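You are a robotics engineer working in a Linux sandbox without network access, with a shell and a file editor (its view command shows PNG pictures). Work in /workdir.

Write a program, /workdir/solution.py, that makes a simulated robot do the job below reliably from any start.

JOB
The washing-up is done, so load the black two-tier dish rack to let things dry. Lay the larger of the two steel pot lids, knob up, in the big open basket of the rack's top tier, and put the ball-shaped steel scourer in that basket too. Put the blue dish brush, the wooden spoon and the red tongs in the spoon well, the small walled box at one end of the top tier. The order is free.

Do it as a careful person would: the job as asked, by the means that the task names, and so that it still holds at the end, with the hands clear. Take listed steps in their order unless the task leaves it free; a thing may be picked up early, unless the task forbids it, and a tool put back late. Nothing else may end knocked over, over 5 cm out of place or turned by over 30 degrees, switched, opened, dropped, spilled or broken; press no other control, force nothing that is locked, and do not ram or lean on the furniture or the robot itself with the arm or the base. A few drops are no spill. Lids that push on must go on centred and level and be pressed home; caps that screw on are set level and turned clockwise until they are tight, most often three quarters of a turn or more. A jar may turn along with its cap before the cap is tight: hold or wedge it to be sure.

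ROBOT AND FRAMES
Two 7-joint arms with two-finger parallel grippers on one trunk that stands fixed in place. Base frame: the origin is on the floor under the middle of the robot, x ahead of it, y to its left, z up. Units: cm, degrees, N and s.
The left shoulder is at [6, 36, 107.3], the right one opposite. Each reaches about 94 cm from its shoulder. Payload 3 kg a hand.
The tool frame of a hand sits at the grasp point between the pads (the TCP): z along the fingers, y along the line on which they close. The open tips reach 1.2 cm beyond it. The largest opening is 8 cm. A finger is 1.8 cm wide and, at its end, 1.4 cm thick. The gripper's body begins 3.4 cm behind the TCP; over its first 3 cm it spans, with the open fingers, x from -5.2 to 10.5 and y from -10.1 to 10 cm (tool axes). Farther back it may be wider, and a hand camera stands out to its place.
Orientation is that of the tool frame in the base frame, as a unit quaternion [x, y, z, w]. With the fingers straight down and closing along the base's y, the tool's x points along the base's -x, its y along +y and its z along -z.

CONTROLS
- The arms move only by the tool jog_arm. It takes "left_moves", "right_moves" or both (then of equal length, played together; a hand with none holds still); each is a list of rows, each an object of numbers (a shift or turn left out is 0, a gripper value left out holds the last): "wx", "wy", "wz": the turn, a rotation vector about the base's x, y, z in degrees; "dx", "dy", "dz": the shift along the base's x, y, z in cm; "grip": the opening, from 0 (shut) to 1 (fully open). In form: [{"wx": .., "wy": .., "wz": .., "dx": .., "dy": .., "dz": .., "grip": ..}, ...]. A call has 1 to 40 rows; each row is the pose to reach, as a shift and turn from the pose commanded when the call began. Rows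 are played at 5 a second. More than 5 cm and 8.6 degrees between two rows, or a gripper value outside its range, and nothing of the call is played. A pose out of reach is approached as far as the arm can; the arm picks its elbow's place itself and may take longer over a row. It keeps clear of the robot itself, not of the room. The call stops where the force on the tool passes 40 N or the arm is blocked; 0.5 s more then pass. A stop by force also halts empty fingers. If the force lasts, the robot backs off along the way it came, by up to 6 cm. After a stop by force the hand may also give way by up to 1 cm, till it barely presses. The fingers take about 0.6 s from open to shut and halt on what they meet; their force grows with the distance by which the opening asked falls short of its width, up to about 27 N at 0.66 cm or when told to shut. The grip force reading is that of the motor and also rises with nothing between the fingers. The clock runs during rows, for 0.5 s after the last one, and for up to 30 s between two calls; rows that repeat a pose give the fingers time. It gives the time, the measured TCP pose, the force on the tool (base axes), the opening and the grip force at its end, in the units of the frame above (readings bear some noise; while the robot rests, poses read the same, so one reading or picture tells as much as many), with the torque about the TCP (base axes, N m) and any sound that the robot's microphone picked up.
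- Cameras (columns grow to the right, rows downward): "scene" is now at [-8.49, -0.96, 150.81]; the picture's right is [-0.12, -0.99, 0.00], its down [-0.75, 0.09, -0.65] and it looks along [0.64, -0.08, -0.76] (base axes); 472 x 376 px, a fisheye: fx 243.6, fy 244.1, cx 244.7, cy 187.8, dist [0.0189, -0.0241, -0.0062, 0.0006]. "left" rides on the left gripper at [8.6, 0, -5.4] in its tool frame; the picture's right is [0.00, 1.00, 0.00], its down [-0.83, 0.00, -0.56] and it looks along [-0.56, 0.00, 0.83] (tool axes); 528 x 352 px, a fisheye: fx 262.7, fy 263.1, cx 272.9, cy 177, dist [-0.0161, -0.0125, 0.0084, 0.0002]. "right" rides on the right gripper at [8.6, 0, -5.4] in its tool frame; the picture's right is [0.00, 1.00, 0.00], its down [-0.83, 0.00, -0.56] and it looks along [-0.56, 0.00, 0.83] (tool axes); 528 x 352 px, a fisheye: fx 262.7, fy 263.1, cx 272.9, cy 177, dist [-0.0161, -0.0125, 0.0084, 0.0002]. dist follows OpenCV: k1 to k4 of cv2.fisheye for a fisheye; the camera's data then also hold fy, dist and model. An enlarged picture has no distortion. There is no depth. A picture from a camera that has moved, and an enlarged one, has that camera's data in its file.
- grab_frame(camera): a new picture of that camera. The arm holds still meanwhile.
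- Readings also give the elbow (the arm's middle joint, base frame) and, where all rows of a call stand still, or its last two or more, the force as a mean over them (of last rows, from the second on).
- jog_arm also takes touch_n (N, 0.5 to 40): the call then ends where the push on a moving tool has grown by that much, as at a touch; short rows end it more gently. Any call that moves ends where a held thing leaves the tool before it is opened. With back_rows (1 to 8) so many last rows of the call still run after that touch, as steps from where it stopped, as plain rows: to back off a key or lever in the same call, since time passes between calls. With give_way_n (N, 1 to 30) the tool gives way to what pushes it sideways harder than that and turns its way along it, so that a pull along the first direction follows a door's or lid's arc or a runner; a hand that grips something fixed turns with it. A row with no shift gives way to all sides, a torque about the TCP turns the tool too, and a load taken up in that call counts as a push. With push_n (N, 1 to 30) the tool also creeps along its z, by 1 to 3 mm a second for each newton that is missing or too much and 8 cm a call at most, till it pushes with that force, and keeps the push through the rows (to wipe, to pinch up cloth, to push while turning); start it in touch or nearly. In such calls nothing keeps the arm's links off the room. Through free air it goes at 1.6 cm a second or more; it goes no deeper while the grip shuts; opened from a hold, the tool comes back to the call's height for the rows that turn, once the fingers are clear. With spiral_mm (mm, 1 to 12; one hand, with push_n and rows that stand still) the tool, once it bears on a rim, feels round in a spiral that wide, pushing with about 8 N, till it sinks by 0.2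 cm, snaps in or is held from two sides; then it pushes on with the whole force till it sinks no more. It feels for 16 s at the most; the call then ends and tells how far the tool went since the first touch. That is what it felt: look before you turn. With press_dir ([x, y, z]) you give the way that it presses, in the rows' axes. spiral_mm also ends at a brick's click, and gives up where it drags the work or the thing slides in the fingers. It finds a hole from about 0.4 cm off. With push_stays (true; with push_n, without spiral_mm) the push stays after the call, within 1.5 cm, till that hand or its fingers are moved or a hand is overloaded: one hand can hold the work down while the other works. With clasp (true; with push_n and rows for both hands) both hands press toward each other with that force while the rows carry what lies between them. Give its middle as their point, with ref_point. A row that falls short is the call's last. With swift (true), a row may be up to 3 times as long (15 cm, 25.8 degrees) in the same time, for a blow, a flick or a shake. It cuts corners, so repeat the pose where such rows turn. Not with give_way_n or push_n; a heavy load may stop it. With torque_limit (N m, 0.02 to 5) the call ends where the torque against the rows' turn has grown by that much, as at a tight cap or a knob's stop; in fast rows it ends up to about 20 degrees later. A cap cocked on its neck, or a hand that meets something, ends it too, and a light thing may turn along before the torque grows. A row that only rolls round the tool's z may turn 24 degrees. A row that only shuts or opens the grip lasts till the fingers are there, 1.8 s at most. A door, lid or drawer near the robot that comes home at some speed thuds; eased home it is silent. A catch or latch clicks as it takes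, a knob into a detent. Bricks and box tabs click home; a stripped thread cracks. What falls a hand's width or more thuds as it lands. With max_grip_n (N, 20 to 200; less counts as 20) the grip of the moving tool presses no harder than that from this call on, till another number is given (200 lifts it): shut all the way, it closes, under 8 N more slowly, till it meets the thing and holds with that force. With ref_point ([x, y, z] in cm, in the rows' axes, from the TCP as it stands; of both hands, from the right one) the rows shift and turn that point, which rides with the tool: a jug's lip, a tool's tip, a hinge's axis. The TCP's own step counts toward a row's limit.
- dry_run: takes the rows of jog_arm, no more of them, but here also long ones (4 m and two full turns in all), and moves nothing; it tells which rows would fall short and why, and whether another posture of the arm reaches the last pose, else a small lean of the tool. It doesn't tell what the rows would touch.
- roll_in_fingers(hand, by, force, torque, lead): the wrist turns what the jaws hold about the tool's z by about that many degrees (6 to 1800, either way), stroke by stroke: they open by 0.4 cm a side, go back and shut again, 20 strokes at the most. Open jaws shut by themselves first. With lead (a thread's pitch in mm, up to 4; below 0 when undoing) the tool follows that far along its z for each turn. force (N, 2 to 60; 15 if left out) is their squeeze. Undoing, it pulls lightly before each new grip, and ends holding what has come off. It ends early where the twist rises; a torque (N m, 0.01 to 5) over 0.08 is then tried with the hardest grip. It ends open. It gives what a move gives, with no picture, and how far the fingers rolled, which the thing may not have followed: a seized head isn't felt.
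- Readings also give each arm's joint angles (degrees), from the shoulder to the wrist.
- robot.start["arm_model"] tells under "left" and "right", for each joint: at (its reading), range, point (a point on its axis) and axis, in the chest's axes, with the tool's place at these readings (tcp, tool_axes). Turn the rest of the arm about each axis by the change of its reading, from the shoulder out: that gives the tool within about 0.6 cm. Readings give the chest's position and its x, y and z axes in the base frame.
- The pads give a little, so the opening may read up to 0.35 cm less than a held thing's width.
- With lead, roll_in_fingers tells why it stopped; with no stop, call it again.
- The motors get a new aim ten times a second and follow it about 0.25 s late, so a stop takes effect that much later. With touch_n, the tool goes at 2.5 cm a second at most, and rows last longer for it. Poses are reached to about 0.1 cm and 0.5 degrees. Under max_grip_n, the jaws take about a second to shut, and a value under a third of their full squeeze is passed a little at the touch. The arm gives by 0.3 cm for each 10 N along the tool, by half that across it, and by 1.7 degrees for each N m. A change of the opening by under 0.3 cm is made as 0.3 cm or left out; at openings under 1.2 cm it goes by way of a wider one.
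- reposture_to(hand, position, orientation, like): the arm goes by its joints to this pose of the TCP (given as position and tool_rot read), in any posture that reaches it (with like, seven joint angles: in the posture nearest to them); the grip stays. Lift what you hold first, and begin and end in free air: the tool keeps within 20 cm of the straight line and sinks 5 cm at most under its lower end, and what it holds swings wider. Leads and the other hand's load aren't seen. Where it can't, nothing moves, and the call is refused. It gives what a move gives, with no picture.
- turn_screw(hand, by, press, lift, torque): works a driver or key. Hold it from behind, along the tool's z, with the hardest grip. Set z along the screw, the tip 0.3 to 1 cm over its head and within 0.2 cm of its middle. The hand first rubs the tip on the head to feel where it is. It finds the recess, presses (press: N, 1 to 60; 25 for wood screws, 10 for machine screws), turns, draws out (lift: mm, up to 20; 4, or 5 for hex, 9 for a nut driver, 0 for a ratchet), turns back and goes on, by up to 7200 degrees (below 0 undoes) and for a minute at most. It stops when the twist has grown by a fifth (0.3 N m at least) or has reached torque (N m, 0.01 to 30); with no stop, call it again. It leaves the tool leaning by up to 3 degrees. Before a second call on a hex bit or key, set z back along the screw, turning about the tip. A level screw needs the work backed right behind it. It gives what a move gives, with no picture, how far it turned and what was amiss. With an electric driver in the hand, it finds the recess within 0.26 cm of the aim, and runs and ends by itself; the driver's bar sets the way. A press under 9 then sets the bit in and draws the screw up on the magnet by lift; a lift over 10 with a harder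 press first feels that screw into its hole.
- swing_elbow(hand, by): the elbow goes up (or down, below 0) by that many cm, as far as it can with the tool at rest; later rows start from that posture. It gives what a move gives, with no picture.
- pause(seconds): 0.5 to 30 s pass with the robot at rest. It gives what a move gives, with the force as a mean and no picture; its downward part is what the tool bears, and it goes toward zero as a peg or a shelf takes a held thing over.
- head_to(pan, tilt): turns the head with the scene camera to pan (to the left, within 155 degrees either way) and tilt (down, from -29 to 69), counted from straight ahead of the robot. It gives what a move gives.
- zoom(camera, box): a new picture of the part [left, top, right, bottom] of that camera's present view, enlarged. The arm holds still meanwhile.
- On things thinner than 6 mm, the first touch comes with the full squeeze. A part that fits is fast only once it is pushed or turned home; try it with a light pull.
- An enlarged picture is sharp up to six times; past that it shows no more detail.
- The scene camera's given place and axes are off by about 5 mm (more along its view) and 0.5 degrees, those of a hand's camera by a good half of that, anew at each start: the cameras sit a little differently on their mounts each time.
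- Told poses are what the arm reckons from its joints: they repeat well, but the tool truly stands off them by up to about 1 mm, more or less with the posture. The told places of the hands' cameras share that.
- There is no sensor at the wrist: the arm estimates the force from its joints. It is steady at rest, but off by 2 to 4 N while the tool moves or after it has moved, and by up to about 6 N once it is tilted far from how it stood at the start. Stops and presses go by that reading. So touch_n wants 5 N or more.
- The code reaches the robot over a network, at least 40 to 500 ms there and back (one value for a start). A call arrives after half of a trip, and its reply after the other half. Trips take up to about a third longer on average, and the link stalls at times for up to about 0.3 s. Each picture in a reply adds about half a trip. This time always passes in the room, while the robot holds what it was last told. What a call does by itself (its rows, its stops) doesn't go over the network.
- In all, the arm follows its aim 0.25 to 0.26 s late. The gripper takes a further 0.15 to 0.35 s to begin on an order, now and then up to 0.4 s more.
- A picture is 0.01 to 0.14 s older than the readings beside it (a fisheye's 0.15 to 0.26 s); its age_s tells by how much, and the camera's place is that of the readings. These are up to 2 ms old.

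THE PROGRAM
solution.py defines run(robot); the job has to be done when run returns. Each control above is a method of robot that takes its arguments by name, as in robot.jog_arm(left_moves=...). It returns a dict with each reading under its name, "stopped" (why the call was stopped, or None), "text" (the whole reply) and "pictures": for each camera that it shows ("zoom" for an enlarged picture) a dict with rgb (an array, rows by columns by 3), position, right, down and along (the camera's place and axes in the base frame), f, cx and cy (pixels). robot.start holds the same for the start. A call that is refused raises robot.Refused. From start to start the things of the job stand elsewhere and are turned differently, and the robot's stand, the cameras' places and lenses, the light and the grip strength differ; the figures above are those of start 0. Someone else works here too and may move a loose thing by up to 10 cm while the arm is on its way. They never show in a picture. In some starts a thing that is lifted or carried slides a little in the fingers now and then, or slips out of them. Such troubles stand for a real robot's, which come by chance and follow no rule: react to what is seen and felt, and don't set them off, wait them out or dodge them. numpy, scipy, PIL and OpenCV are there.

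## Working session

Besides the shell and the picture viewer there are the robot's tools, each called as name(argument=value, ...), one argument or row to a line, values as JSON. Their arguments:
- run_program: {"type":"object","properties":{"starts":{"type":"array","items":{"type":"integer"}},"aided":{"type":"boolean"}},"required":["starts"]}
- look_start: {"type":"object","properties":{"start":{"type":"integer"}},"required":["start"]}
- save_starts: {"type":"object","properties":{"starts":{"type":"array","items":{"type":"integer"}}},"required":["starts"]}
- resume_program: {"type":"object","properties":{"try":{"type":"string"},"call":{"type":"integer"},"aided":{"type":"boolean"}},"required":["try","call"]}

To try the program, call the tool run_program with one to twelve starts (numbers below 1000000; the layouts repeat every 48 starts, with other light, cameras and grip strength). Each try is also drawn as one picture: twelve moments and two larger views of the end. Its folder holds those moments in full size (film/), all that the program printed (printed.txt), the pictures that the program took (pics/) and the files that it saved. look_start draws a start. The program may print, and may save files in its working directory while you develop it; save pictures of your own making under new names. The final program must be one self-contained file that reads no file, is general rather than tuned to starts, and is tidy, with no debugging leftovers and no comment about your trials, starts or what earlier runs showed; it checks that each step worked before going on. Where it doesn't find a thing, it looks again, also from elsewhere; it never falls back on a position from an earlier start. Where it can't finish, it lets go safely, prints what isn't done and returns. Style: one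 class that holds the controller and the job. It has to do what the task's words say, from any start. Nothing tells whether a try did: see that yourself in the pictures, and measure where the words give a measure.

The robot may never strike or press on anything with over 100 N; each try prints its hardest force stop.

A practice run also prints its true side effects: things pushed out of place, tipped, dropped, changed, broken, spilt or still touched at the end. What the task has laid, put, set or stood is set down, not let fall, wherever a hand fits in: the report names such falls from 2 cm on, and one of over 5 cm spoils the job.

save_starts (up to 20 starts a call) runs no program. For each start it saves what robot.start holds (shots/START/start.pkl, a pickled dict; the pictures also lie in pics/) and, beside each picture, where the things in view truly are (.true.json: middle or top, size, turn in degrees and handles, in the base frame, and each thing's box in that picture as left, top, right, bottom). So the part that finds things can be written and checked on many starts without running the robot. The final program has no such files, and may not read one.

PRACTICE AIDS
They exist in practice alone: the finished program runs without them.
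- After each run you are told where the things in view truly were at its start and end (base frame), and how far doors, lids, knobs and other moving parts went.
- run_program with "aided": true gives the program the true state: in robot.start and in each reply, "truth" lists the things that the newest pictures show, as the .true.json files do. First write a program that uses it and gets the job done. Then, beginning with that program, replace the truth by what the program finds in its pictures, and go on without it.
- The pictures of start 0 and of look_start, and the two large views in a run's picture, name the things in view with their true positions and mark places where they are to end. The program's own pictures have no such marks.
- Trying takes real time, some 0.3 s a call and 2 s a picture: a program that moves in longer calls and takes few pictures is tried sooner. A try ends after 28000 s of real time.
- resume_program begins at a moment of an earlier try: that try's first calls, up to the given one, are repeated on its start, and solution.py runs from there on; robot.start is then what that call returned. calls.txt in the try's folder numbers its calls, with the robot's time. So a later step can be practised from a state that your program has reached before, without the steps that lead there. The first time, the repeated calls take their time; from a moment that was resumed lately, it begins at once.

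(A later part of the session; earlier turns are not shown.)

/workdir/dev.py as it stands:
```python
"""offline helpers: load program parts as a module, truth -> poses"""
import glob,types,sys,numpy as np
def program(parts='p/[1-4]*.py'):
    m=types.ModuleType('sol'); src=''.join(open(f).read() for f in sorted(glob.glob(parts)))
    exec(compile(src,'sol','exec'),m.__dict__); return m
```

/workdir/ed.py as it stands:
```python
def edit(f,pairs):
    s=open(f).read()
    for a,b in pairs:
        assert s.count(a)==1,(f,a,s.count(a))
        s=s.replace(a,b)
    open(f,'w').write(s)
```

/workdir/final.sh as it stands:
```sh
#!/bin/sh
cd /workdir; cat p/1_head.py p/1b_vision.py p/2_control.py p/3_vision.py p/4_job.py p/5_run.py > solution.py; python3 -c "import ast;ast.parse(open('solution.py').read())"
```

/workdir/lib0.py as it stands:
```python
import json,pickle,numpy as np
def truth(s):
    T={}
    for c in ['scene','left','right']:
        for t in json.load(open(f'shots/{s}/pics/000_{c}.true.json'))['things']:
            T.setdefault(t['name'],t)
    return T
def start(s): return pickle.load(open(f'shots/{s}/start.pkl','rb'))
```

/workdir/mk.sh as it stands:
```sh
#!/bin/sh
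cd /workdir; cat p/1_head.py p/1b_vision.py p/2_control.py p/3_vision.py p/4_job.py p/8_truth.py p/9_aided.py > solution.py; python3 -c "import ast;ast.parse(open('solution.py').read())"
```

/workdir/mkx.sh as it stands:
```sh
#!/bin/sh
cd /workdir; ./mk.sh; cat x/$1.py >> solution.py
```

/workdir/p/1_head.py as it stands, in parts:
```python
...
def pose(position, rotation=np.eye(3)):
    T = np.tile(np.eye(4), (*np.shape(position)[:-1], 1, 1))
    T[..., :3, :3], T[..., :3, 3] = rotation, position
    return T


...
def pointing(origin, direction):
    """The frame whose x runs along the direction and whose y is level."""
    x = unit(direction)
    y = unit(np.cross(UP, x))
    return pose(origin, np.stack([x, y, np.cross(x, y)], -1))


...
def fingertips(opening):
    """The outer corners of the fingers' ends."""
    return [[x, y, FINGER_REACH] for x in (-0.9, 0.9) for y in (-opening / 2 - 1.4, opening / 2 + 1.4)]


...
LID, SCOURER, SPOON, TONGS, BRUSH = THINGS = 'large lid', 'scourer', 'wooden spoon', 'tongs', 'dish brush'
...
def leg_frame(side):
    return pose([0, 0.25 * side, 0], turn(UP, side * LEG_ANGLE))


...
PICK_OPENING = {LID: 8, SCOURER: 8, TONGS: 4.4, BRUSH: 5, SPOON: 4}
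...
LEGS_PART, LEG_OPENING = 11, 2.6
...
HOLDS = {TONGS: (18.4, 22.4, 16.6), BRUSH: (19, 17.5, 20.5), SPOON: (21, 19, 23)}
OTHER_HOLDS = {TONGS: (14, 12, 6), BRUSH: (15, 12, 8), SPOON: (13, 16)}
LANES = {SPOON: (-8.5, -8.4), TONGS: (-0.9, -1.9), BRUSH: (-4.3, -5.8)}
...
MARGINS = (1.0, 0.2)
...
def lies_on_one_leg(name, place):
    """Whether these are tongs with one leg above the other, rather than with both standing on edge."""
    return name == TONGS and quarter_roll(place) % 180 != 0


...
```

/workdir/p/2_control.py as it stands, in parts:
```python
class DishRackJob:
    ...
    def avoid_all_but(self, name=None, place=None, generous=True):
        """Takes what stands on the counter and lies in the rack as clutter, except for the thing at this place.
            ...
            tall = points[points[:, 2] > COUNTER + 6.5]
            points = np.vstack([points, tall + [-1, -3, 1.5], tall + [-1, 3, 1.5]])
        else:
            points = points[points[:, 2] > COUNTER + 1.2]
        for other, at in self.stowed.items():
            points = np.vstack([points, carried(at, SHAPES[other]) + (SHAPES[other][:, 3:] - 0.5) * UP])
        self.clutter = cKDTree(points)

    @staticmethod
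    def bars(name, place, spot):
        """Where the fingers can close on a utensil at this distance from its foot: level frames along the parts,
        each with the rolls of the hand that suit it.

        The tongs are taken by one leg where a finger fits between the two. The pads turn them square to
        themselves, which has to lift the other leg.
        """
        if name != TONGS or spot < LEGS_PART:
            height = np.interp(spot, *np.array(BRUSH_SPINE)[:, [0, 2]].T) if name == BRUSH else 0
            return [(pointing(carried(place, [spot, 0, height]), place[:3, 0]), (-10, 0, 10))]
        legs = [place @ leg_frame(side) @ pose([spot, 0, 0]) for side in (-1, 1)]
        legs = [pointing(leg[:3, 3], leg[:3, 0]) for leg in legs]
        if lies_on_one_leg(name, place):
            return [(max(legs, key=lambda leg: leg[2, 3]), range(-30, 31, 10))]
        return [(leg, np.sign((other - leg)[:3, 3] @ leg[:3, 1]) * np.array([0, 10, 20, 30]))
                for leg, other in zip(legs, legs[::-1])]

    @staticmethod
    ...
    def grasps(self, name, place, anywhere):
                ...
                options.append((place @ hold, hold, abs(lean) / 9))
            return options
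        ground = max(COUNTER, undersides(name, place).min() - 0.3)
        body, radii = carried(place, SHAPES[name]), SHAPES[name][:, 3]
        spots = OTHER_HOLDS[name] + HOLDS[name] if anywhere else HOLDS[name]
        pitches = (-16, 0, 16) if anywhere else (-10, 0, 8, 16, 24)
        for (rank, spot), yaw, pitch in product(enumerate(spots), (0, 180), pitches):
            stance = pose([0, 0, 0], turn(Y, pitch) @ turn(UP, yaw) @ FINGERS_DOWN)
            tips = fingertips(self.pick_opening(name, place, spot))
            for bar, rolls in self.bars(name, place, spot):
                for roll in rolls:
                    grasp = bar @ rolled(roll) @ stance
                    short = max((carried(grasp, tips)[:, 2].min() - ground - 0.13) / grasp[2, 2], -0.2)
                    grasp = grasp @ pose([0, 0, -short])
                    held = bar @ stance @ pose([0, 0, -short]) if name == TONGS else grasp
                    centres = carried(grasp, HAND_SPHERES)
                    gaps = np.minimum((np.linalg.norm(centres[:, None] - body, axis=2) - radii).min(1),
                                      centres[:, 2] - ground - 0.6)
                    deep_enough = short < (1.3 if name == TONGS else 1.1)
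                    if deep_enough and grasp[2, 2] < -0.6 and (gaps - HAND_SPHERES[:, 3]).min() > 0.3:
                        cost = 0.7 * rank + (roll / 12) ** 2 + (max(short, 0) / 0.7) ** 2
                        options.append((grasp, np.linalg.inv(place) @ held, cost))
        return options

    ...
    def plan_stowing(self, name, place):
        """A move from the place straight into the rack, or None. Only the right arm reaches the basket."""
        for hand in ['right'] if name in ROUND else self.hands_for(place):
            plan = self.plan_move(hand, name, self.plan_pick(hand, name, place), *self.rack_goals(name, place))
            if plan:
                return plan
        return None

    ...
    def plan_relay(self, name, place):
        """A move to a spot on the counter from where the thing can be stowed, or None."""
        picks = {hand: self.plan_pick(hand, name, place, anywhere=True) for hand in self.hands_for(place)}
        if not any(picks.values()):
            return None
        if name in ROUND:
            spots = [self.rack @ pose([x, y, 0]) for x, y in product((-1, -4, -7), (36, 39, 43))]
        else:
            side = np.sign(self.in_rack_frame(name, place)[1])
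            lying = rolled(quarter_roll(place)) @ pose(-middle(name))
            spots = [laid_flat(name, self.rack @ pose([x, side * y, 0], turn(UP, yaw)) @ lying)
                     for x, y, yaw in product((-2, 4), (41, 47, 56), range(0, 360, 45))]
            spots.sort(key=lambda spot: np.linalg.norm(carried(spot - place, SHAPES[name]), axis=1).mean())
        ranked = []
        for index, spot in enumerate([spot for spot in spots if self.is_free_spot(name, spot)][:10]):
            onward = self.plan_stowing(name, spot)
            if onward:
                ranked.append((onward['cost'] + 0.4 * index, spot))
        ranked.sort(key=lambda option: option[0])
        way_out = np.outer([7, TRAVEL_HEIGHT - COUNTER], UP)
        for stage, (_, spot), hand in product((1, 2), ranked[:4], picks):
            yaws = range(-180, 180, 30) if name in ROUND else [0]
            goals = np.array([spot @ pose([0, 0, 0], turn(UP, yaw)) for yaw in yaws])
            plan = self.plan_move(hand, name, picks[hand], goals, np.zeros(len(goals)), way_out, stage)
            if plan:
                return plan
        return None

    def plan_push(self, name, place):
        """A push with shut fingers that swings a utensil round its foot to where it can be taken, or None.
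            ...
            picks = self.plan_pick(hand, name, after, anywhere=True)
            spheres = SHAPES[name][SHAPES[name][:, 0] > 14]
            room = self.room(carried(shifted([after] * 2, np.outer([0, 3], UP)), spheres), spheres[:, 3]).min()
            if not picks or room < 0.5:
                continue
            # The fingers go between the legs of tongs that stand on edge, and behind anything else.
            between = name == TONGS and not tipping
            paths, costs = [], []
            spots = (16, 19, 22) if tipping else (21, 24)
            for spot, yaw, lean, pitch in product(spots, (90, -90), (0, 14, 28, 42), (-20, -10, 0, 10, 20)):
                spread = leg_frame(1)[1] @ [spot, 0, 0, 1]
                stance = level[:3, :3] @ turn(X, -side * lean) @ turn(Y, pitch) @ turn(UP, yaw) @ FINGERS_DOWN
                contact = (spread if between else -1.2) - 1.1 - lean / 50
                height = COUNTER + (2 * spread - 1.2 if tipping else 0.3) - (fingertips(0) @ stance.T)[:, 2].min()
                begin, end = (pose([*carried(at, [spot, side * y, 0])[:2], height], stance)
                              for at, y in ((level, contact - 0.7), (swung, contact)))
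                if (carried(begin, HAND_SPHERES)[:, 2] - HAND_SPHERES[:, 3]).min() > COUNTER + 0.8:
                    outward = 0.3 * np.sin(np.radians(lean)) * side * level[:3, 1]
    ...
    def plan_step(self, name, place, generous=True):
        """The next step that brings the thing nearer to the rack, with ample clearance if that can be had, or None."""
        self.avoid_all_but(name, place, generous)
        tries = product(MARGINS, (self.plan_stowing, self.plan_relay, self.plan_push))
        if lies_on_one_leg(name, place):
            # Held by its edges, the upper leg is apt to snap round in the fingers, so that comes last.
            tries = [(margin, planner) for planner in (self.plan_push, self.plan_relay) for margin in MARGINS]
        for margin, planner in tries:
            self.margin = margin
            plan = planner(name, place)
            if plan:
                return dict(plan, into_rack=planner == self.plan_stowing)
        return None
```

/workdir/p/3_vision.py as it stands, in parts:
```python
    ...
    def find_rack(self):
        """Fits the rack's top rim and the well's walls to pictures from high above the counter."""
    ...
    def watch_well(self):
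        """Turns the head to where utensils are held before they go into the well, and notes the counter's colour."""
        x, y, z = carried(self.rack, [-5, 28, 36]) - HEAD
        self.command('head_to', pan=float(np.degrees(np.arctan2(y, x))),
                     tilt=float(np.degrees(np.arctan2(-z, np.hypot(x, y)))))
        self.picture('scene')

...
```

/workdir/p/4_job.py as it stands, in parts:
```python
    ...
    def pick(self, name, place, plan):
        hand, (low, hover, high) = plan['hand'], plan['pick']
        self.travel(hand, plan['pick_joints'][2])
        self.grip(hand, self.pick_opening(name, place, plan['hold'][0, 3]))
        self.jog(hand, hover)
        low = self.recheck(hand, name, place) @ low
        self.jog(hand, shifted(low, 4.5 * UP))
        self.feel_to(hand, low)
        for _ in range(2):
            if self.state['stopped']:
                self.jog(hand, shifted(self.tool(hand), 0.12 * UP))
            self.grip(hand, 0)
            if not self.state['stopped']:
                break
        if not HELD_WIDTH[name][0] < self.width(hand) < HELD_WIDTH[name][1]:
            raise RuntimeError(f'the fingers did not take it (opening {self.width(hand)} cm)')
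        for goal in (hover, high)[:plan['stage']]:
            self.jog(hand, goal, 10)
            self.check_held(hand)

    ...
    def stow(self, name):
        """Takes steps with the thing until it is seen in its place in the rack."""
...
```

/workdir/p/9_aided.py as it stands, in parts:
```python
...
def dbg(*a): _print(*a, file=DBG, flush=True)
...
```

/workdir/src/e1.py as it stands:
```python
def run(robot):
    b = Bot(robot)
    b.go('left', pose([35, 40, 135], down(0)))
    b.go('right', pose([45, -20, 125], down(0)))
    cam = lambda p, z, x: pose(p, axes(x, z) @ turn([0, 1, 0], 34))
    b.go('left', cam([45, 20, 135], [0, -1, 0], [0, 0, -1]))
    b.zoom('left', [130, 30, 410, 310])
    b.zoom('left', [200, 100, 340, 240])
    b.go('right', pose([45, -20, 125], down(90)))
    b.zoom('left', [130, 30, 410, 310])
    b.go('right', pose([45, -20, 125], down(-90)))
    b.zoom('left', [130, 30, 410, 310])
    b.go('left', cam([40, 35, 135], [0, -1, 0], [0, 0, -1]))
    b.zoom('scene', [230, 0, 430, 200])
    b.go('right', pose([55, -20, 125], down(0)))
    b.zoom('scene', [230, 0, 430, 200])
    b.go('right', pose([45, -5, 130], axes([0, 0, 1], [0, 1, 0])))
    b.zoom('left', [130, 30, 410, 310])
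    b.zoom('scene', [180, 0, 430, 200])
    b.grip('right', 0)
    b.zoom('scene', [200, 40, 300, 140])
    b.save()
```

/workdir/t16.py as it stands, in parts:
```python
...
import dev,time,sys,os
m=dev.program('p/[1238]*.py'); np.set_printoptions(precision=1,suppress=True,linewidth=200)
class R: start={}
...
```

```bash
cd /workdir; python3 - <<'E'
from ed import edit
edit('p/2_control.py',[
("""        themselves, which has to lift the other leg.
""","""        themselves, which has to lift the other leg. A single leg that is held by its edges snaps round, so tongs
        that lie on one leg are taken only by the hinge.
"""),
("""        legs = [place @ leg_frame(side) @ pose([spot, 0, 0]) for side in (-1, 1)]
        legs = [pointing(leg[:3, 3], leg[:3, 0]) for leg in legs]
        if lies_on_one_leg(name, place):
            return [(max(legs, key=lambda leg: leg[2, 3]), range(-30, 31, 10))]
""","""        if lies_on_one_leg(name, place):
            return []
        legs = [place @ leg_frame(side) @ pose([spot, 0, 0]) for side in (-1, 1)]
        legs = [pointing(leg[:3, 3], leg[:3, 0]) for leg in legs]
"""),
("""    @staticmethod
    def pick_opening(name, place, spot):
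        between_legs = name == TONGS and spot > LEGS_PART and not lies_on_one_leg(name, place)
        return LEG_OPENING if between_legs else PICK_OPENING[name]
""","""    @staticmethod
    def pick_opening(name, spot):
        return LEG_OPENING if name == TONGS and spot > LEGS_PART else PICK_OPENING[name]
"""),
("self.pick_opening(name, place, spot)","self.pick_opening(name, spot)"),
("""        \"\"\"A move to a spot on the counter from where the thing can be stowed, or None.\"\"\"""",
 """        \"\"\"A move to a spot on the counter where the thing can be taken into the rack or tipped over, or None.\"\"\""""),
("""            onward = self.plan_stowing(name, spot)
""","""            onward = self.plan_push(name, spot) if lies_on_one_leg(name, spot) else self.plan_stowing(name, spot)
"""),
("""        tries = product(MARGINS, (self.plan_stowing, self.plan_relay, self.plan_push))
        if lies_on_one_leg(name, place):
            # Held by its edges, the upper leg is apt to snap round in the fingers, so that comes last.
            tries = [(margin, planner) for planner in (self.plan_push, self.plan_relay) for margin in MARGINS]
        for margin, planner in tries:
""","""        planners = self.plan_stowing, self.plan_relay, self.plan_push
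        for margin, planner in product(MARGINS, planners[::-1] if lies_on_one_leg(name, place) else planners):
"""),
("(-20, -10, 0, 10, 20)","(-10, 0, 10)"),
("""            spots = (16, 19, 22) if tipping else (21, 24)
            for spot, yaw, lean, pitch in product(spots,""","""            spots = (18, 21) if tipping else (21, 24)
            for spot, yaw, lean, pitch in product(spots,"""),
])
edit('p/4_job.py',[("self.pick_opening(name, place, plan['hold'][0, 3])","self.pick_opening(name, plan['hold'][0, 3])")])
edit('p/1_head.py',[("(14, 12, 6)","(14, 12, 5.5)")])
E
python3 t16.py | grep -v "^   \|^::"; ROLL=90 python3 t8.py tongs $(seq 0 47) | cut -c1-170
```

```text
(5, 0) [ 64.6 -53.8] [ 0.9 -0.3  0.1]
0 [0. 0.] tongs        right m1.0 cost 4.3 0.5s PUSH [ 56.5 -65.6] [ 61.5 -68.7] [ 0.1  0.1 -1. ] 3.4
1 [-0. -5.] tongs        right m1.0 cost 17.7 0.3s PUSH [ 59.3 -49.8] [ 60.2 -55.6] [ 0.1  0.7 -0.7] 1.6
2 [0. 0.] tongs        right m1.0 cost 10.9 0.4s PUSH [ 63.  -55.2] [ 63.4 -61.1] [-0.2  0.4 -0.9] 2.5
3 [5. 0.] tongs        right m1.0 cost 9.3 0.4s PUSH [ 67.5 -55.3] [ 66.5 -60.4] [-0.1  0.5 -0.9] 2.6
5 [-0.  0.] tongs        right m1.0 cost 10.5 0.4s PUSH [ 62.1 -53.2] [ 61.8 -58.3] [-0.2  0.7 -0.7] 4.5
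6 [-0.  0.] tongs        right m1.0 cost 12.9 0.4s PUSH [ 66.9 -52.1] [ 67.  -57.3] [-0.2  0.6 -0.7] 3.3
7 [5. 0.] tongs        right m0.2 cost 18.4 5.6s RELAY1 room 0.5 1.6 hold [5.6 0.4 0. ] z [-0.2  0.2 -1. ] [-0.2 -0.  -1. ] (array([ 47.7, -65.8]), array([1., 0.]))
8 [5. 5.] tongs        right m1.0 cost 9.1 0.4s PUSH [ 59.2 -55. ] [ 59.1 -60.9] [-0.2  0.5 -0.9] 2.8
9 [-0.  0.] tongs        right m1.0 cost 10.5 0.4s PUSH [ 62.1 -53.2] [ 61.8 -58.3] [-0.2  0.7 -0.7] 4.5
11 [ 0. -5.] tongs        right m1.0 cost 14.8 0.3s PUSH [ 62.3 -51.7] [ 63.5 -57.5] [ 0.   0.7 -0.7] 3.6
12 [-0. -5.] tongs        right m1.0 cost 11.2 0.3s PUSH [ 59.1 -53.2] [ 58.9 -59. ] [-0.2  0.7 -0.7] 4.8
13 [0. 0.] tongs        NONE [ 53.6 -53.7] [ 1.  -0.3]
14 [ 5. -5.] tongs        right m0.2 cost 17.7 5.3s RELAY1 room 0.9 2.3 hold [5.4 0.5 0. ] z [ 0.3  0.3 -0.9] [ 0.4  0.  -0.9] (array([ 47.7, -65.8]), array([1., 0.]))
15 [0. 0.] tongs        right m0.2 cost 20.7 5.7s RELAY1 room 0.5 1.1 hold [5.6 0.4 0. ] z [-0.2  0.2 -1. ] [-0.2  0.  -1. ] (array([ 47.7, -65.8]), array([1., 0.]))
16 [-0. -5.] tongs        right m1.0 cost 12.6 0.3s PUSH [ 60.2 -52.3] [ 60.3 -58.2] [-0.2  0.7 -0.7] 3.8
17 [-0.  0.] tongs        right m1.0 cost 10.5 0.3s PUSH [ 62.1 -53.2] [ 61.8 -58.3] [-0.2  0.7 -0.7] 4.5
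18 [-0. -5.] tongs        right m1.0 cost 3.5 0.5s PUSH [ 65.8 -67.2] [ 60.8 -70.1] [-0.1  0.1 -1. ] 3.8
19 [0. 0.] tongs        right m1.0 cost 15.2 0.3s PUSH [ 61.3 -50.3] [ 60.4 -55.4] [-0.1  0.7 -0.7] 2.0
20 [0. 0.] tongs        right m1.0 cost 12.1 0.4s PUSH [ 65.2 -53.9] [ 65.2 -59. ] [-0.2  0.7 -0.7] 4.5
21 [-0.  0.] tongs        right m1.0 cost 6.3 0.5s PUSH [ 51.2 -61.3] [ 54.4 -66.2] [ 0.   0.3 -1. ] 3.1
22 [0. 0.] tongs        NONE [ 53.6 -60.8] [1.  0.2]
23 [-0.  0.] tongs        NONE [ 77.4 -51.1] [-1.  -0.1]
24 [ 0. -5.] tongs        NONE [ 82.9 -50.3] [-1.  -0.1]
25 [-0.  0.] tongs        right m1.0 cost 12.3 0.3s PUSH [ 58.8 -53.1] [ 59.7 -58.9] [-0.3  0.6 -0.7] 3.3
26 [0. 0.] tongs        NONE [ 54.8 -57.3] [1. 0.]
27 [-0.  0.] tongs        right m1.0 cost 12.7 0.3s PUSH [ 57.2 -52.1] [ 58.3 -57.8] [-0.1  0.7 -0.7] 3.4
28 [5. 0.] tongs        right m1.0 cost 9.3 0.4s PUSH [ 57.9 -55.4] [ 57.8 -60.5] [-0.2  0.5 -0.9] 2.6
29 [0. 0.] tongs        right m1.0 cost 10.5 0.3s PUSH [ 62.  -53.2] [ 61.7 -58.3] [-0.2  0.7 -0.7] 4.5
30 [5. 5.] tongs        NONE [ 61.4 -58.9] [1.  0.2]
31 [0. 0.] tongs        right m1.0 cost 10.5 0.4s PUSH [ 62.  -53.2] [ 61.7 -58.3] [-0.2  0.7 -0.7] 4.5
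32 [0. 0.] tongs        right m1.0 cost 10.5 0.4s PUSH [ 62.  -53.2] [ 61.7 -58.3] [-0.2  0.7 -0.7] 4.5
33 [0. 0.] tongs        right m1.0 cost 16.0 0.3s PUSH [ 65.6 -50.5] [ 64.9 -55.6] [-0.1  0.7 -0.7] 2.2
34 [-0. -5.] tongs        right m1.0 cost 6.8 0.5s PUSH [ 55.4 -64.7] [ 60.2 -68.1] [ 0.1  0.1 -1. ] 2.7
35 [-0.  0.] tongs        right m1.0 cost 3.9 0.4s PUSH [ 70.5 -67.9] [ 65.1 -70.3] [ 0.  0. -1.] 4.2
36 [0. 0.] tongs        right m1.0 cost 13.2 0.3s PUSH [ 68.3 -51. ] [ 69.2 -56. ] [-0.1  0.7 -0.7] 2.7
37 [5. 0.] tongs        right m1.0 cost 7.2 0.4s PUSH [ 62.8 -57.8] [ 66.2 -61.7] [-0.2  0.5 -0.9] 3.7
38 [5. 0.] tongs        right m1.0 cost 10.1 0.4s PUSH [ 66.  -54.6] [ 66.8 -59.7] [-0.1  0.7 -0.7] 3.9
39 [-0.  0.] tongs        right m1.0 cost 3.9 0.4s PUSH [ 69.7 -65.8] [ 65.  -69.3] [-0.1  0.1 -1. ] 2.9
40 [ 0. -5.] tongs        right m1.0 cost 11.2 0.4s PUSH [ 59.  -53.2] [ 58.8 -59. ] [-0.2  0.7 -0.7] 4.8
41 [-0.  0.] tongs        right m1.0 cost 5.8 0.5s PUSH [ 53.1 -63.1] [ 57.2 -67.3] [-0.   0.3 -1. ] 4.3
42 [-0. -5.] tongs        NONE [ 54.8 -59. ] [ 1. -0.]
43 [ 5. -5.] tongs        right m1.0 cost 8.2 0.5s PUSH [ 52.7 -58.4] [ 54.  -64.1] [-0.1  0.5 -0.9] 3.7
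44 [-0.  0.] tongs        right m1.0 cost 11.2 0.4s PUSH [ 63.9 -51.8] [ 64.8 -56.9] [-0.1  0.7 -0.7] 3.4
45 [-0.  0.] tongs        right m1.0 cost 10.6 0.4s PUSH [ 61. -55.] [ 57.1 -58.4] [ 0.4  0.6 -0.7] 2.5
46 [0. 0.] tongs        right m1.0 cost 12.2 0.4s PUSH [ 64.9 -53.9] [ 64.5 -59.1] [-0.2  0.7 -0.7] 4.5
47 [0. 0.] tongs        right m1.0 cost 3.5 0.6s PUSH [ 65.2 -67. ] [ 60.3 -70.1] [-0.1  0.1 -1. ] 4.1Traceback (most recent call last):
  File "/workdir/t16.py", line 20, in <module>
    p=j.plan_step(m.TONGS,P); print('PUSH' if 'push' in p else 'relay',j.margin,p['cost'],*([p['push'][2][:3,3],p['push'][3][:3,3],p['push'][2][:3,2]] if 'push' in p else []))
                                              ^^^^^^^^^^^
TypeError: argument of type 'NoneType' is not iterable
```

```bash
cd /workdir; python3 - <<'E'
from ed import edit
edit('p/2_control.py',[
("""        themselves, which has to lift the other leg. A single leg that is held by its edges snaps round, so tongs
        that lie on one leg are taken only by the hinge.
""","""        themselves, which has to lift the other leg.
"""),
("""        if lies_on_one_leg(name, place):
            return []
        legs = [place @ leg_frame(side) @ pose([spot, 0, 0]) for side in (-1, 1)]
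        legs = [pointing(leg[:3, 3], leg[:3, 0]) for leg in legs]
""","""        legs = [place @ leg_frame(side) @ pose([spot, 0, 0]) for side in (-1, 1)]
        legs = [pointing(leg[:3, 3], leg[:3, 0]) for leg in legs]
        if lies_on_one_leg(name, place):
            return [(max(legs, key=lambda leg: leg[2, 3]), range(-30, 31, 10))]
"""),
("""    @staticmethod
    def pick_opening(name, spot):
        return LEG_OPENING if name == TONGS and spot > LEGS_PART else PICK_OPENING[name]
""","""    @staticmethod
    def pick_opening(name, place, spot):
        between_legs = name == TONGS and spot > LEGS_PART and not lies_on_one_leg(name, place)
        return LEG_OPENING if between_legs else PICK_OPENING[name]
"""),
("self.pick_opening(name, spot)","self.pick_opening(name, place, spot)"),
("""            tips = fingertips(self.pick_opening(name, place, spot))
""","""            tips = fingertips(self.pick_opening(name, place, spot))
            # A single leg that is held by its edges is apt to snap round in the fingers.
            risk = 20 if lies_on_one_leg(name, place) and spot > LEGS_PART else 0
"""),
("cost = 0.7 * rank + (roll / 12) ** 2","cost = risk + 0.7 * rank + (roll / 12) ** 2"),
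])
edit('p/4_job.py',[("self.pick_opening(name, plan['hold'][0, 3])","self.pick_opening(name, place, plan['hold'][0, 3])")])
E
python3 t16.py | grep -v "^   \|^::"; ROLL=90 python3 t8.py tongs 7 13 14 15 22 23 24 26 30 42 | cut -c1-170
```

```text
(5, 0) [ 64.6 -53.8] [ 0.9 -0.3  0.1]
relay 1.0 33.74175706820187
[5.1 0. ] [ 64.2 -60.7] [1.  0.1 0.1]
relay 1.0 38.81535836558534
[ 5.1 -5. ] [ 62.7 -66.6] [1.  0.3 0.1]
relay 1.0 38.866092744465945
[4.9 5. ] [ 66.4 -53.9] [1.  0.2 0.1]
relay 1.0 29.85959433203865
7 [5. 0.] tongs        right m1.0 cost 42.8 5.2s RELAY1 room 1.4 0.3 hold [11.9  1.5  0. ] z [-0.1  0.3 -0.9] [-0.  0. -1.] (array([ 57.8, -56. ]), array([ 0.7, -0.7]))
13 [0. 0.] tongs        right m1.0 cost 32.3 5.3s RELAY1 room 1.7 4.2 hold [18.2  2.2 -0. ] z [ 0.   0.3 -0.9] [-0.  0. -1.] (array([ 57.8, -56. ]), array([ 0.7, -0.7]))
14 [ 5. -5.] tongs        right m1.0 cost 38.9 5.0s RELAY1 room 2.3 0.5 hold [11.9  1.5  0. ] z [ 0.1  0.4 -0.9] [ 0.2 -0.  -1. ] (array([ 47.7, -65.8]), array([ 1., -0.]
15 [0. 0.] tongs        right m1.0 cost 32.3 5.2s RELAY1 room 2.6 2.2 hold [22.3  2.7  0. ] z [ 0.2  0.3 -0.9] [ 0.2 -0.2 -1. ] (array([ 57.8, -56. ]), array([ 0.7, -0.7]
22 [0. 0.] tongs        right m1.0 cost 32.6 5.3s RELAY1 room 1.6 4.2 hold [18.2  2.2 -0. ] z [-0.1  0.3 -0.9] [-0.  0. -1.] (array([ 57.8, -56. ]), array([ 0.7, -0.7]))
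23 [-0.  0.] tongs        NONE [ 77.4 -51.1] [-1.  -0.1]
24 [ 0. -5.] tongs        NONE [ 82.9 -50.3] [-1.  -0.1]
26 [0. 0.] tongs        right m1.0 cost 34.8 5.3s RELAY1 room 1.1 4.2 hold [18.2  2.2  0. ] z [-0.1  0.3 -0.9] [-0.  0. -1.] (array([ 57.8, -56. ]), array([ 0.7, -0.7]))
30 [5. 5.] tongs        right m1.0 cost 35.9 5.3s RELAY1 room 1.6 2.1 hold [12.   1.5  0. ] z [ 0.4  0.6 -0.7] [ 0.   0.5 -0.9] (array([ 67.6, -79.8]), array([0., 1.]))
42 [-0. -5.] tongs        right m1.0 cost 29.7 5.3s RELAY1 room 1.9 5.0 hold [22.2  2.7  0. ] z [-0.   0.3 -0.9] [-0.  0. -1.] (array([ 51.8, -56. ]), array([ 0.7, -0.7])
```

```bash
cd /workdir; cp -r p /tmp/p_try; cd /tmp/p_try; sed -i 's/place\[:3, 0\]), (-10, 0, 10))\]/place[:3, 0]), (-20, -10, 0, 10, 20))]/' 2_control.py; cd /workdir; sed "s#'p/\[1238\]#'/tmp/p_try/[1238]#" t16.py > /tmp/t16.py; PYTHONPATH=/workdir python3 /tmp/t16.py | grep -v "^   \|^::";  P=/tmp/p_try ROLL=90 python3 t8.py tongs 7 13 14 15 22 26 30 42 | cut -c1-170; cat x/e1.py
```

```text
7 [5. 0.] tongs        right m1.0 cost 42.8 5.5s RELAY1 room 1.4 0.3 hold [11.9  1.5  0. ] z [-0.1  0.3 -0.9] [-0.  0. -1.] (array([ 57.8, -56. ]), array([ 0.7, -0.7]))
13 [0. 0.] tongs        right m1.0 cost 32.3 5.7s RELAY1 room 1.7 4.2 hold [18.2  2.2 -0. ] z [ 0.   0.3 -0.9] [-0.  0. -1.] (array([ 57.8, -56. ]), array([ 0.7, -0.7]))
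14 [ 5. -5.] tongs        right m1.0 cost 10.2 5.5s RELAY1 room 4.4 2.4 hold [5.2 1.1 0. ] z [ 0.3  0.4 -0.9] [ 0.4  0.  -0.9] (array([ 47.7, -65.8]), array([1., 0.]))
15 [0. 0.] tongs        right m1.0 cost 32.3 5.6s RELAY1 room 2.6 2.2 hold [22.3  2.7  0. ] z [ 0.2  0.3 -0.9] [ 0.2 -0.2 -1. ] (array([ 57.8, -56. ]), array([ 0.7, -0.7]
22 [0. 0.] tongs        right m1.0 cost 32.6 5.6s RELAY1 room 1.6 4.2 hold [18.2  2.2 -0. ] z [-0.1  0.3 -0.9] [-0.  0. -1.] (array([ 57.8, -56. ]), array([ 0.7, -0.7]))
26 [0. 0.] tongs        right m1.0 cost 34.8 5.6s RELAY1 room 1.1 4.2 hold [18.2  2.2  0. ] z [-0.1  0.3 -0.9] [-0.  0. -1.] (array([ 57.8, -56. ]), array([ 0.7, -0.7]))
30 [5. 5.] tongs        right m1.0 cost 14.9 5.6s RELAY1 room 2.4 1.5 hold [5.5 0.9 0. ] z [ 0.1  0.4 -0.9] [ 0.   0.1 -1. ] (array([ 67.6, -79.8]), array([0., 1.]))
42 [-0. -5.] tongs        right m1.0 cost 29.7 5.4s RELAY1 room 1.9 5.0 hold [22.2  2.7  0. ] z [-0.   0.3 -0.9] [-0.  0. -1.] (array([ 51.8, -56. ]), array([ 0.7, -0.7])


def run(robot):
    j = Logged(robot); h = 'left'; j.rack = pose([63.6, -24.9, 86])
    R = j.tool(h)[:3, :3]
    for z, dx, how in [(2.5, 0, 0), (2.5, 0.8, 0), (2.5, 1.4, 0), (1.9, 0, 0), (1.9, 0.8, 0), (1.9, 1.4, 0), (1.5, 0.8, 0), (1.5, 1.4, 0), (2.5, 0.8, 5), (2.5, 1.4, 5), (1.9, 1.4, 5)]:
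        j.robot.zoom(camera=h, box=[100, 0, 450, 350]); c = np.array(j.robot.truth['steel scourer']['centre'])
        low = pose([*(c[:2] + dx * R[:2, 0] * (1 if len(j.log) % 2 else -1)), 86 + z], R); j.log.append(0)
        j.jog(h, shifted(low, 5 * UP)); j.jog(h, low)
        j.grip(h, how); out = [(j.width(h), j.state['left_finger_force'])]
        j.jog(h, shifted(low, 2.5 * UP)); out.append((j.width(h), j.state['left_finger_force']))
        for k in range(3):
            j.command('pause', seconds=4); out.append((j.width(h), j.state['left_finger_force']))
        dbg(z, dx, how, out)
        j.jog(h, low); j.grip(h, 8); j.jog(h, shifted(low, 8 * UP))Traceback (most recent call last):
  File "/tmp/t16.py", line 3, in <module>
    m=dev.program('/tmp/p_try/[1238]*.py'); np.set_printoptions(precision=1,suppress=True,linewidth=200)
  File "/workdir/dev.py", line 5, in program
    exec(compile(src,'sol','exec'),m.__dict__); return m
    ~~~~^^^^^^^^^^^^^^^^^^^^^^^^^^^^^^^^^^^^^^
  File "sol", line 10, in <module>
ModuleNotFoundError: No module named 'cv2'
```

```bash
cd /workdir; cat > x/tip.py <<'E'


class Forced(Logged):
    def plan_step(self, name, place, generous=True):
        if lies_on_one_leg(name, place) and not self.steps[name]:
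            self.avoid_all_but(name, place, generous)
            bars = self.bars
            self.bars = lambda n, p, s: [] if s > LEGS_PART and lies_on_one_leg(n, p) else [(b, (-20, -10, 0, 10, 20)) for b, r in bars(n, p, s)] if s < LEGS_PART else bars(n, p, s)
            for self.margin in (0.2, -0.3, -0.8):
                plan = self.plan_relay(name, place)
                if plan: break
            self.bars = bars
            dbg('forced', self.margin, plan['hold'][:3, 3], plan['pick'][0][:3, 2], plan['put'][0][:3, 3])
            return dict(plan, into_rack=False)
        return super().plan_step(name, place, generous)


def run(robot):
    global THINGS
    job = Forced(robot); job.find_rack(); job.watch_well(); job.stow(SPOON); job.stow(TONGS)
E
./mkx.sh tip
```

```text
(no output)
```

resume_program(
  try="030_start1012",
  call=191,
  aided=true,
)

```text
start 1012: the program ran to its end; ended at 531 s after 137 calls; force stops 0; side effects: steel scourer was let fall 2 cm into its place; picture: runs/038_start1012/film.png
truly, at the start (base frame, cm): large steel lid middle [66.1, 12.8, 88.9], turned -175.0 degrees; dish rack top basket top [69.4, -31.5, 103.6], turned -180.0 degrees; steel scourer middle [59.1, 33.6, 87.7], turned 3.0 degrees; dish brush middle [86.0, 31.0, 88.0], turned -88.0 degrees; dish rack spoon well top [64.0, -9.8, 103.6], turned -180.0 degrees; wooden spoon middle [70.0, 45.0, 86.8], turned 180.0 degrees; dish rack middle [67.5, -24.4, 99.7], turned -180.0 degrees
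truly, at the end (base frame, cm): large steel lid middle [69.3, -28.6, 111.1], turned 155.0 degrees; steel scourer middle [69.2, -42.6, 105.7], turned -75.0 degrees; dish brush middle [86.0, 31.0, 88.0], turned -88.0 degrees; dish rack spoon well top [63.9, -9.9, 103.6], turned 180.0 degrees; wooden spoon middle [60.5, -4.8, 112.8], turned -90.0 degrees; tongs middle [65.6, -4.9, 113.0], turned 95.0 degrees; dish rack middle [67.4, -24.5, 99.7], turned 180.0 degrees
truly, parts that move: kettle lid turns from 0 (shut) to 82 (open) degrees: -0 at the start, -0 to -0 on the way, -0 at the end; kettle switch turns from 0 (shut) to 14 (open) degrees: 0 at the start, 0 to 0 on the way, 0 at the end; kitchen scale tare button slides from 0 (shut) to 2 (open) mm: -0 at the start, -0 to -0 on the way, -0 at the end; top drawer slides from 0 (shut) to 515 (open) mm: -0 at the start, -0 to -0 on the way, -0 at the end
tongs: it has left the fingers
```

```bash
cd /workdir; cut -c1-190 runs/038_start1012/debug.txt
```

```text
#12 t=325 rack [ 68.9 -25.    0.4] true [ 68.6 -25. ] 180.0
#41 t=359 found wooden spoon [-7.9 20.5 26.6] dir [-0.   0.7  0.7] roll 0 err [ 0.1 -0.4  0.4] STOWED [-8.3 20.3 26.8] 39
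#41 t=359 found tongs [  8.7 -33.8   2.7] dir [ 0.9 -0.4  0.1] roll -90 err [ 0.4 -0.5  0.5]
forced 0.2 [ 5.8 -0.9  0. ] [-0.   0.4 -0.9] [ 61.2 -72.   88.7]
   hover [ 0.3 -0.4  0. ] err [ 0.7 -0.9  0.5]
   #52 jog_ t=392 [61.27, -71.95, 88.98] w1.78 touch
#64 t=406 found tongs [ -2.  -42.5   2.7] dir [0.7 0.7 0.1] roll -90 err [ 0.3 -0.1  0.5]
   plan right push m 1.0 cost 6.8 hold [0. 0. 0.] z [ 0.1  0.1 -1. ] 1s
   hover [-0.4 -0.2  0. ] err [-0.1 -0.2  0.5]
#81 t=433 found tongs [ -4.5 -39.8   1.5] dir [0.6 0.8 0. ] roll 180 err [ 0.3 -0.2  0. ]
   plan right direct m 1.0 cost 10.7 hold [16.4  2.2 -0.4] z [ 0.   0.2 -1. ] put [ 69.1  -4.3 116.3] 0s
   hover [-0.5  0.4  0. ] err [-0.1  0.2  0. ]
   #90 jog_ t=450 [67.69, -64.59, 93.84] w0.0 the held thing left the tool; the commanded p
!! tongs: it has left the fingers
#110 t=475 found tongs [ -4.3 -40.    1.5] dir [0.7 0.8 0. ] roll 180 err [ 0.4 -0.2  0. ]
   plan right direct m 1.0 cost 12.7 hold [16.4  2.2 -0.4] z [ 0.   0.2 -1. ] put [ 69.1  -4.3 116.3] 0s
   hover [-0.5  0.4  0. ] err [-0.2  0.2  0. ]
   held w 0.38 foot moved [ 1.  -0.1  0. ] err [ 0.   0.  -0.1] err [-0.   0.7  0.6]
   #124 jog_ t=512 [69.05, -4.2, 115.8] w0.38 touch
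#137 t=530 found tongs [-1.4 19.8 26.3] dir [-0.1  0.7  0.7] roll 0 err [ 0.4  0.1 -0.5] STOWED [-3.3 20.2 27. ] 38
```

```bash
cd /workdir; ./final.sh; awk 'length>120' solution.py; cp -r p old/p_039; ROLL=0 python3 t8.py tongs 8 14 23 24 30 | cut -c1-170
```

```text
8 [5. 5.] tongs        right m1.0 cost 8.8 0.3s DIRECT room 3.9 3.0 hold [18.1  2.4  0.9] z [-0.2  0.3 -0.9] [-0.1  0.8 -0.6] 
14 [ 5. -5.] tongs        right m1.0 cost 21.7 3.3s RELAY1 room 3.3 1.6 hold [11.7 -1.6  0.9] z [ 0.2  0.4 -0.9] [ 0.3 -0.  -1. ] (array([ 47.6, -65.8]), array([ 1., -0.]
23 [-0.  0.] tongs        right m0.2 cost 24.5 4.1s PUSH [ 53.6 -52.8] [ 56.7 -63. ] [-0.   0.7 -0.7] 0.5
24 [ 0. -5.] tongs        right m0.2 cost 24.7 4.1s PUSH [ 59.1 -52.8] [ 60.1 -57.6] [ 0.1  0.7 -0.7] 0.5
30 [5. 5.] tongs        right m1.0 cost 12.9 3.6s RELAY1 room 1.7 2.5 hold [11.7 -1.6  0.9] z [ 0.3  0.3 -0.9] [ 0.3 -0.  -1. ] (array([ 47.6, -65.8]), array([ 1., -0.]))
```

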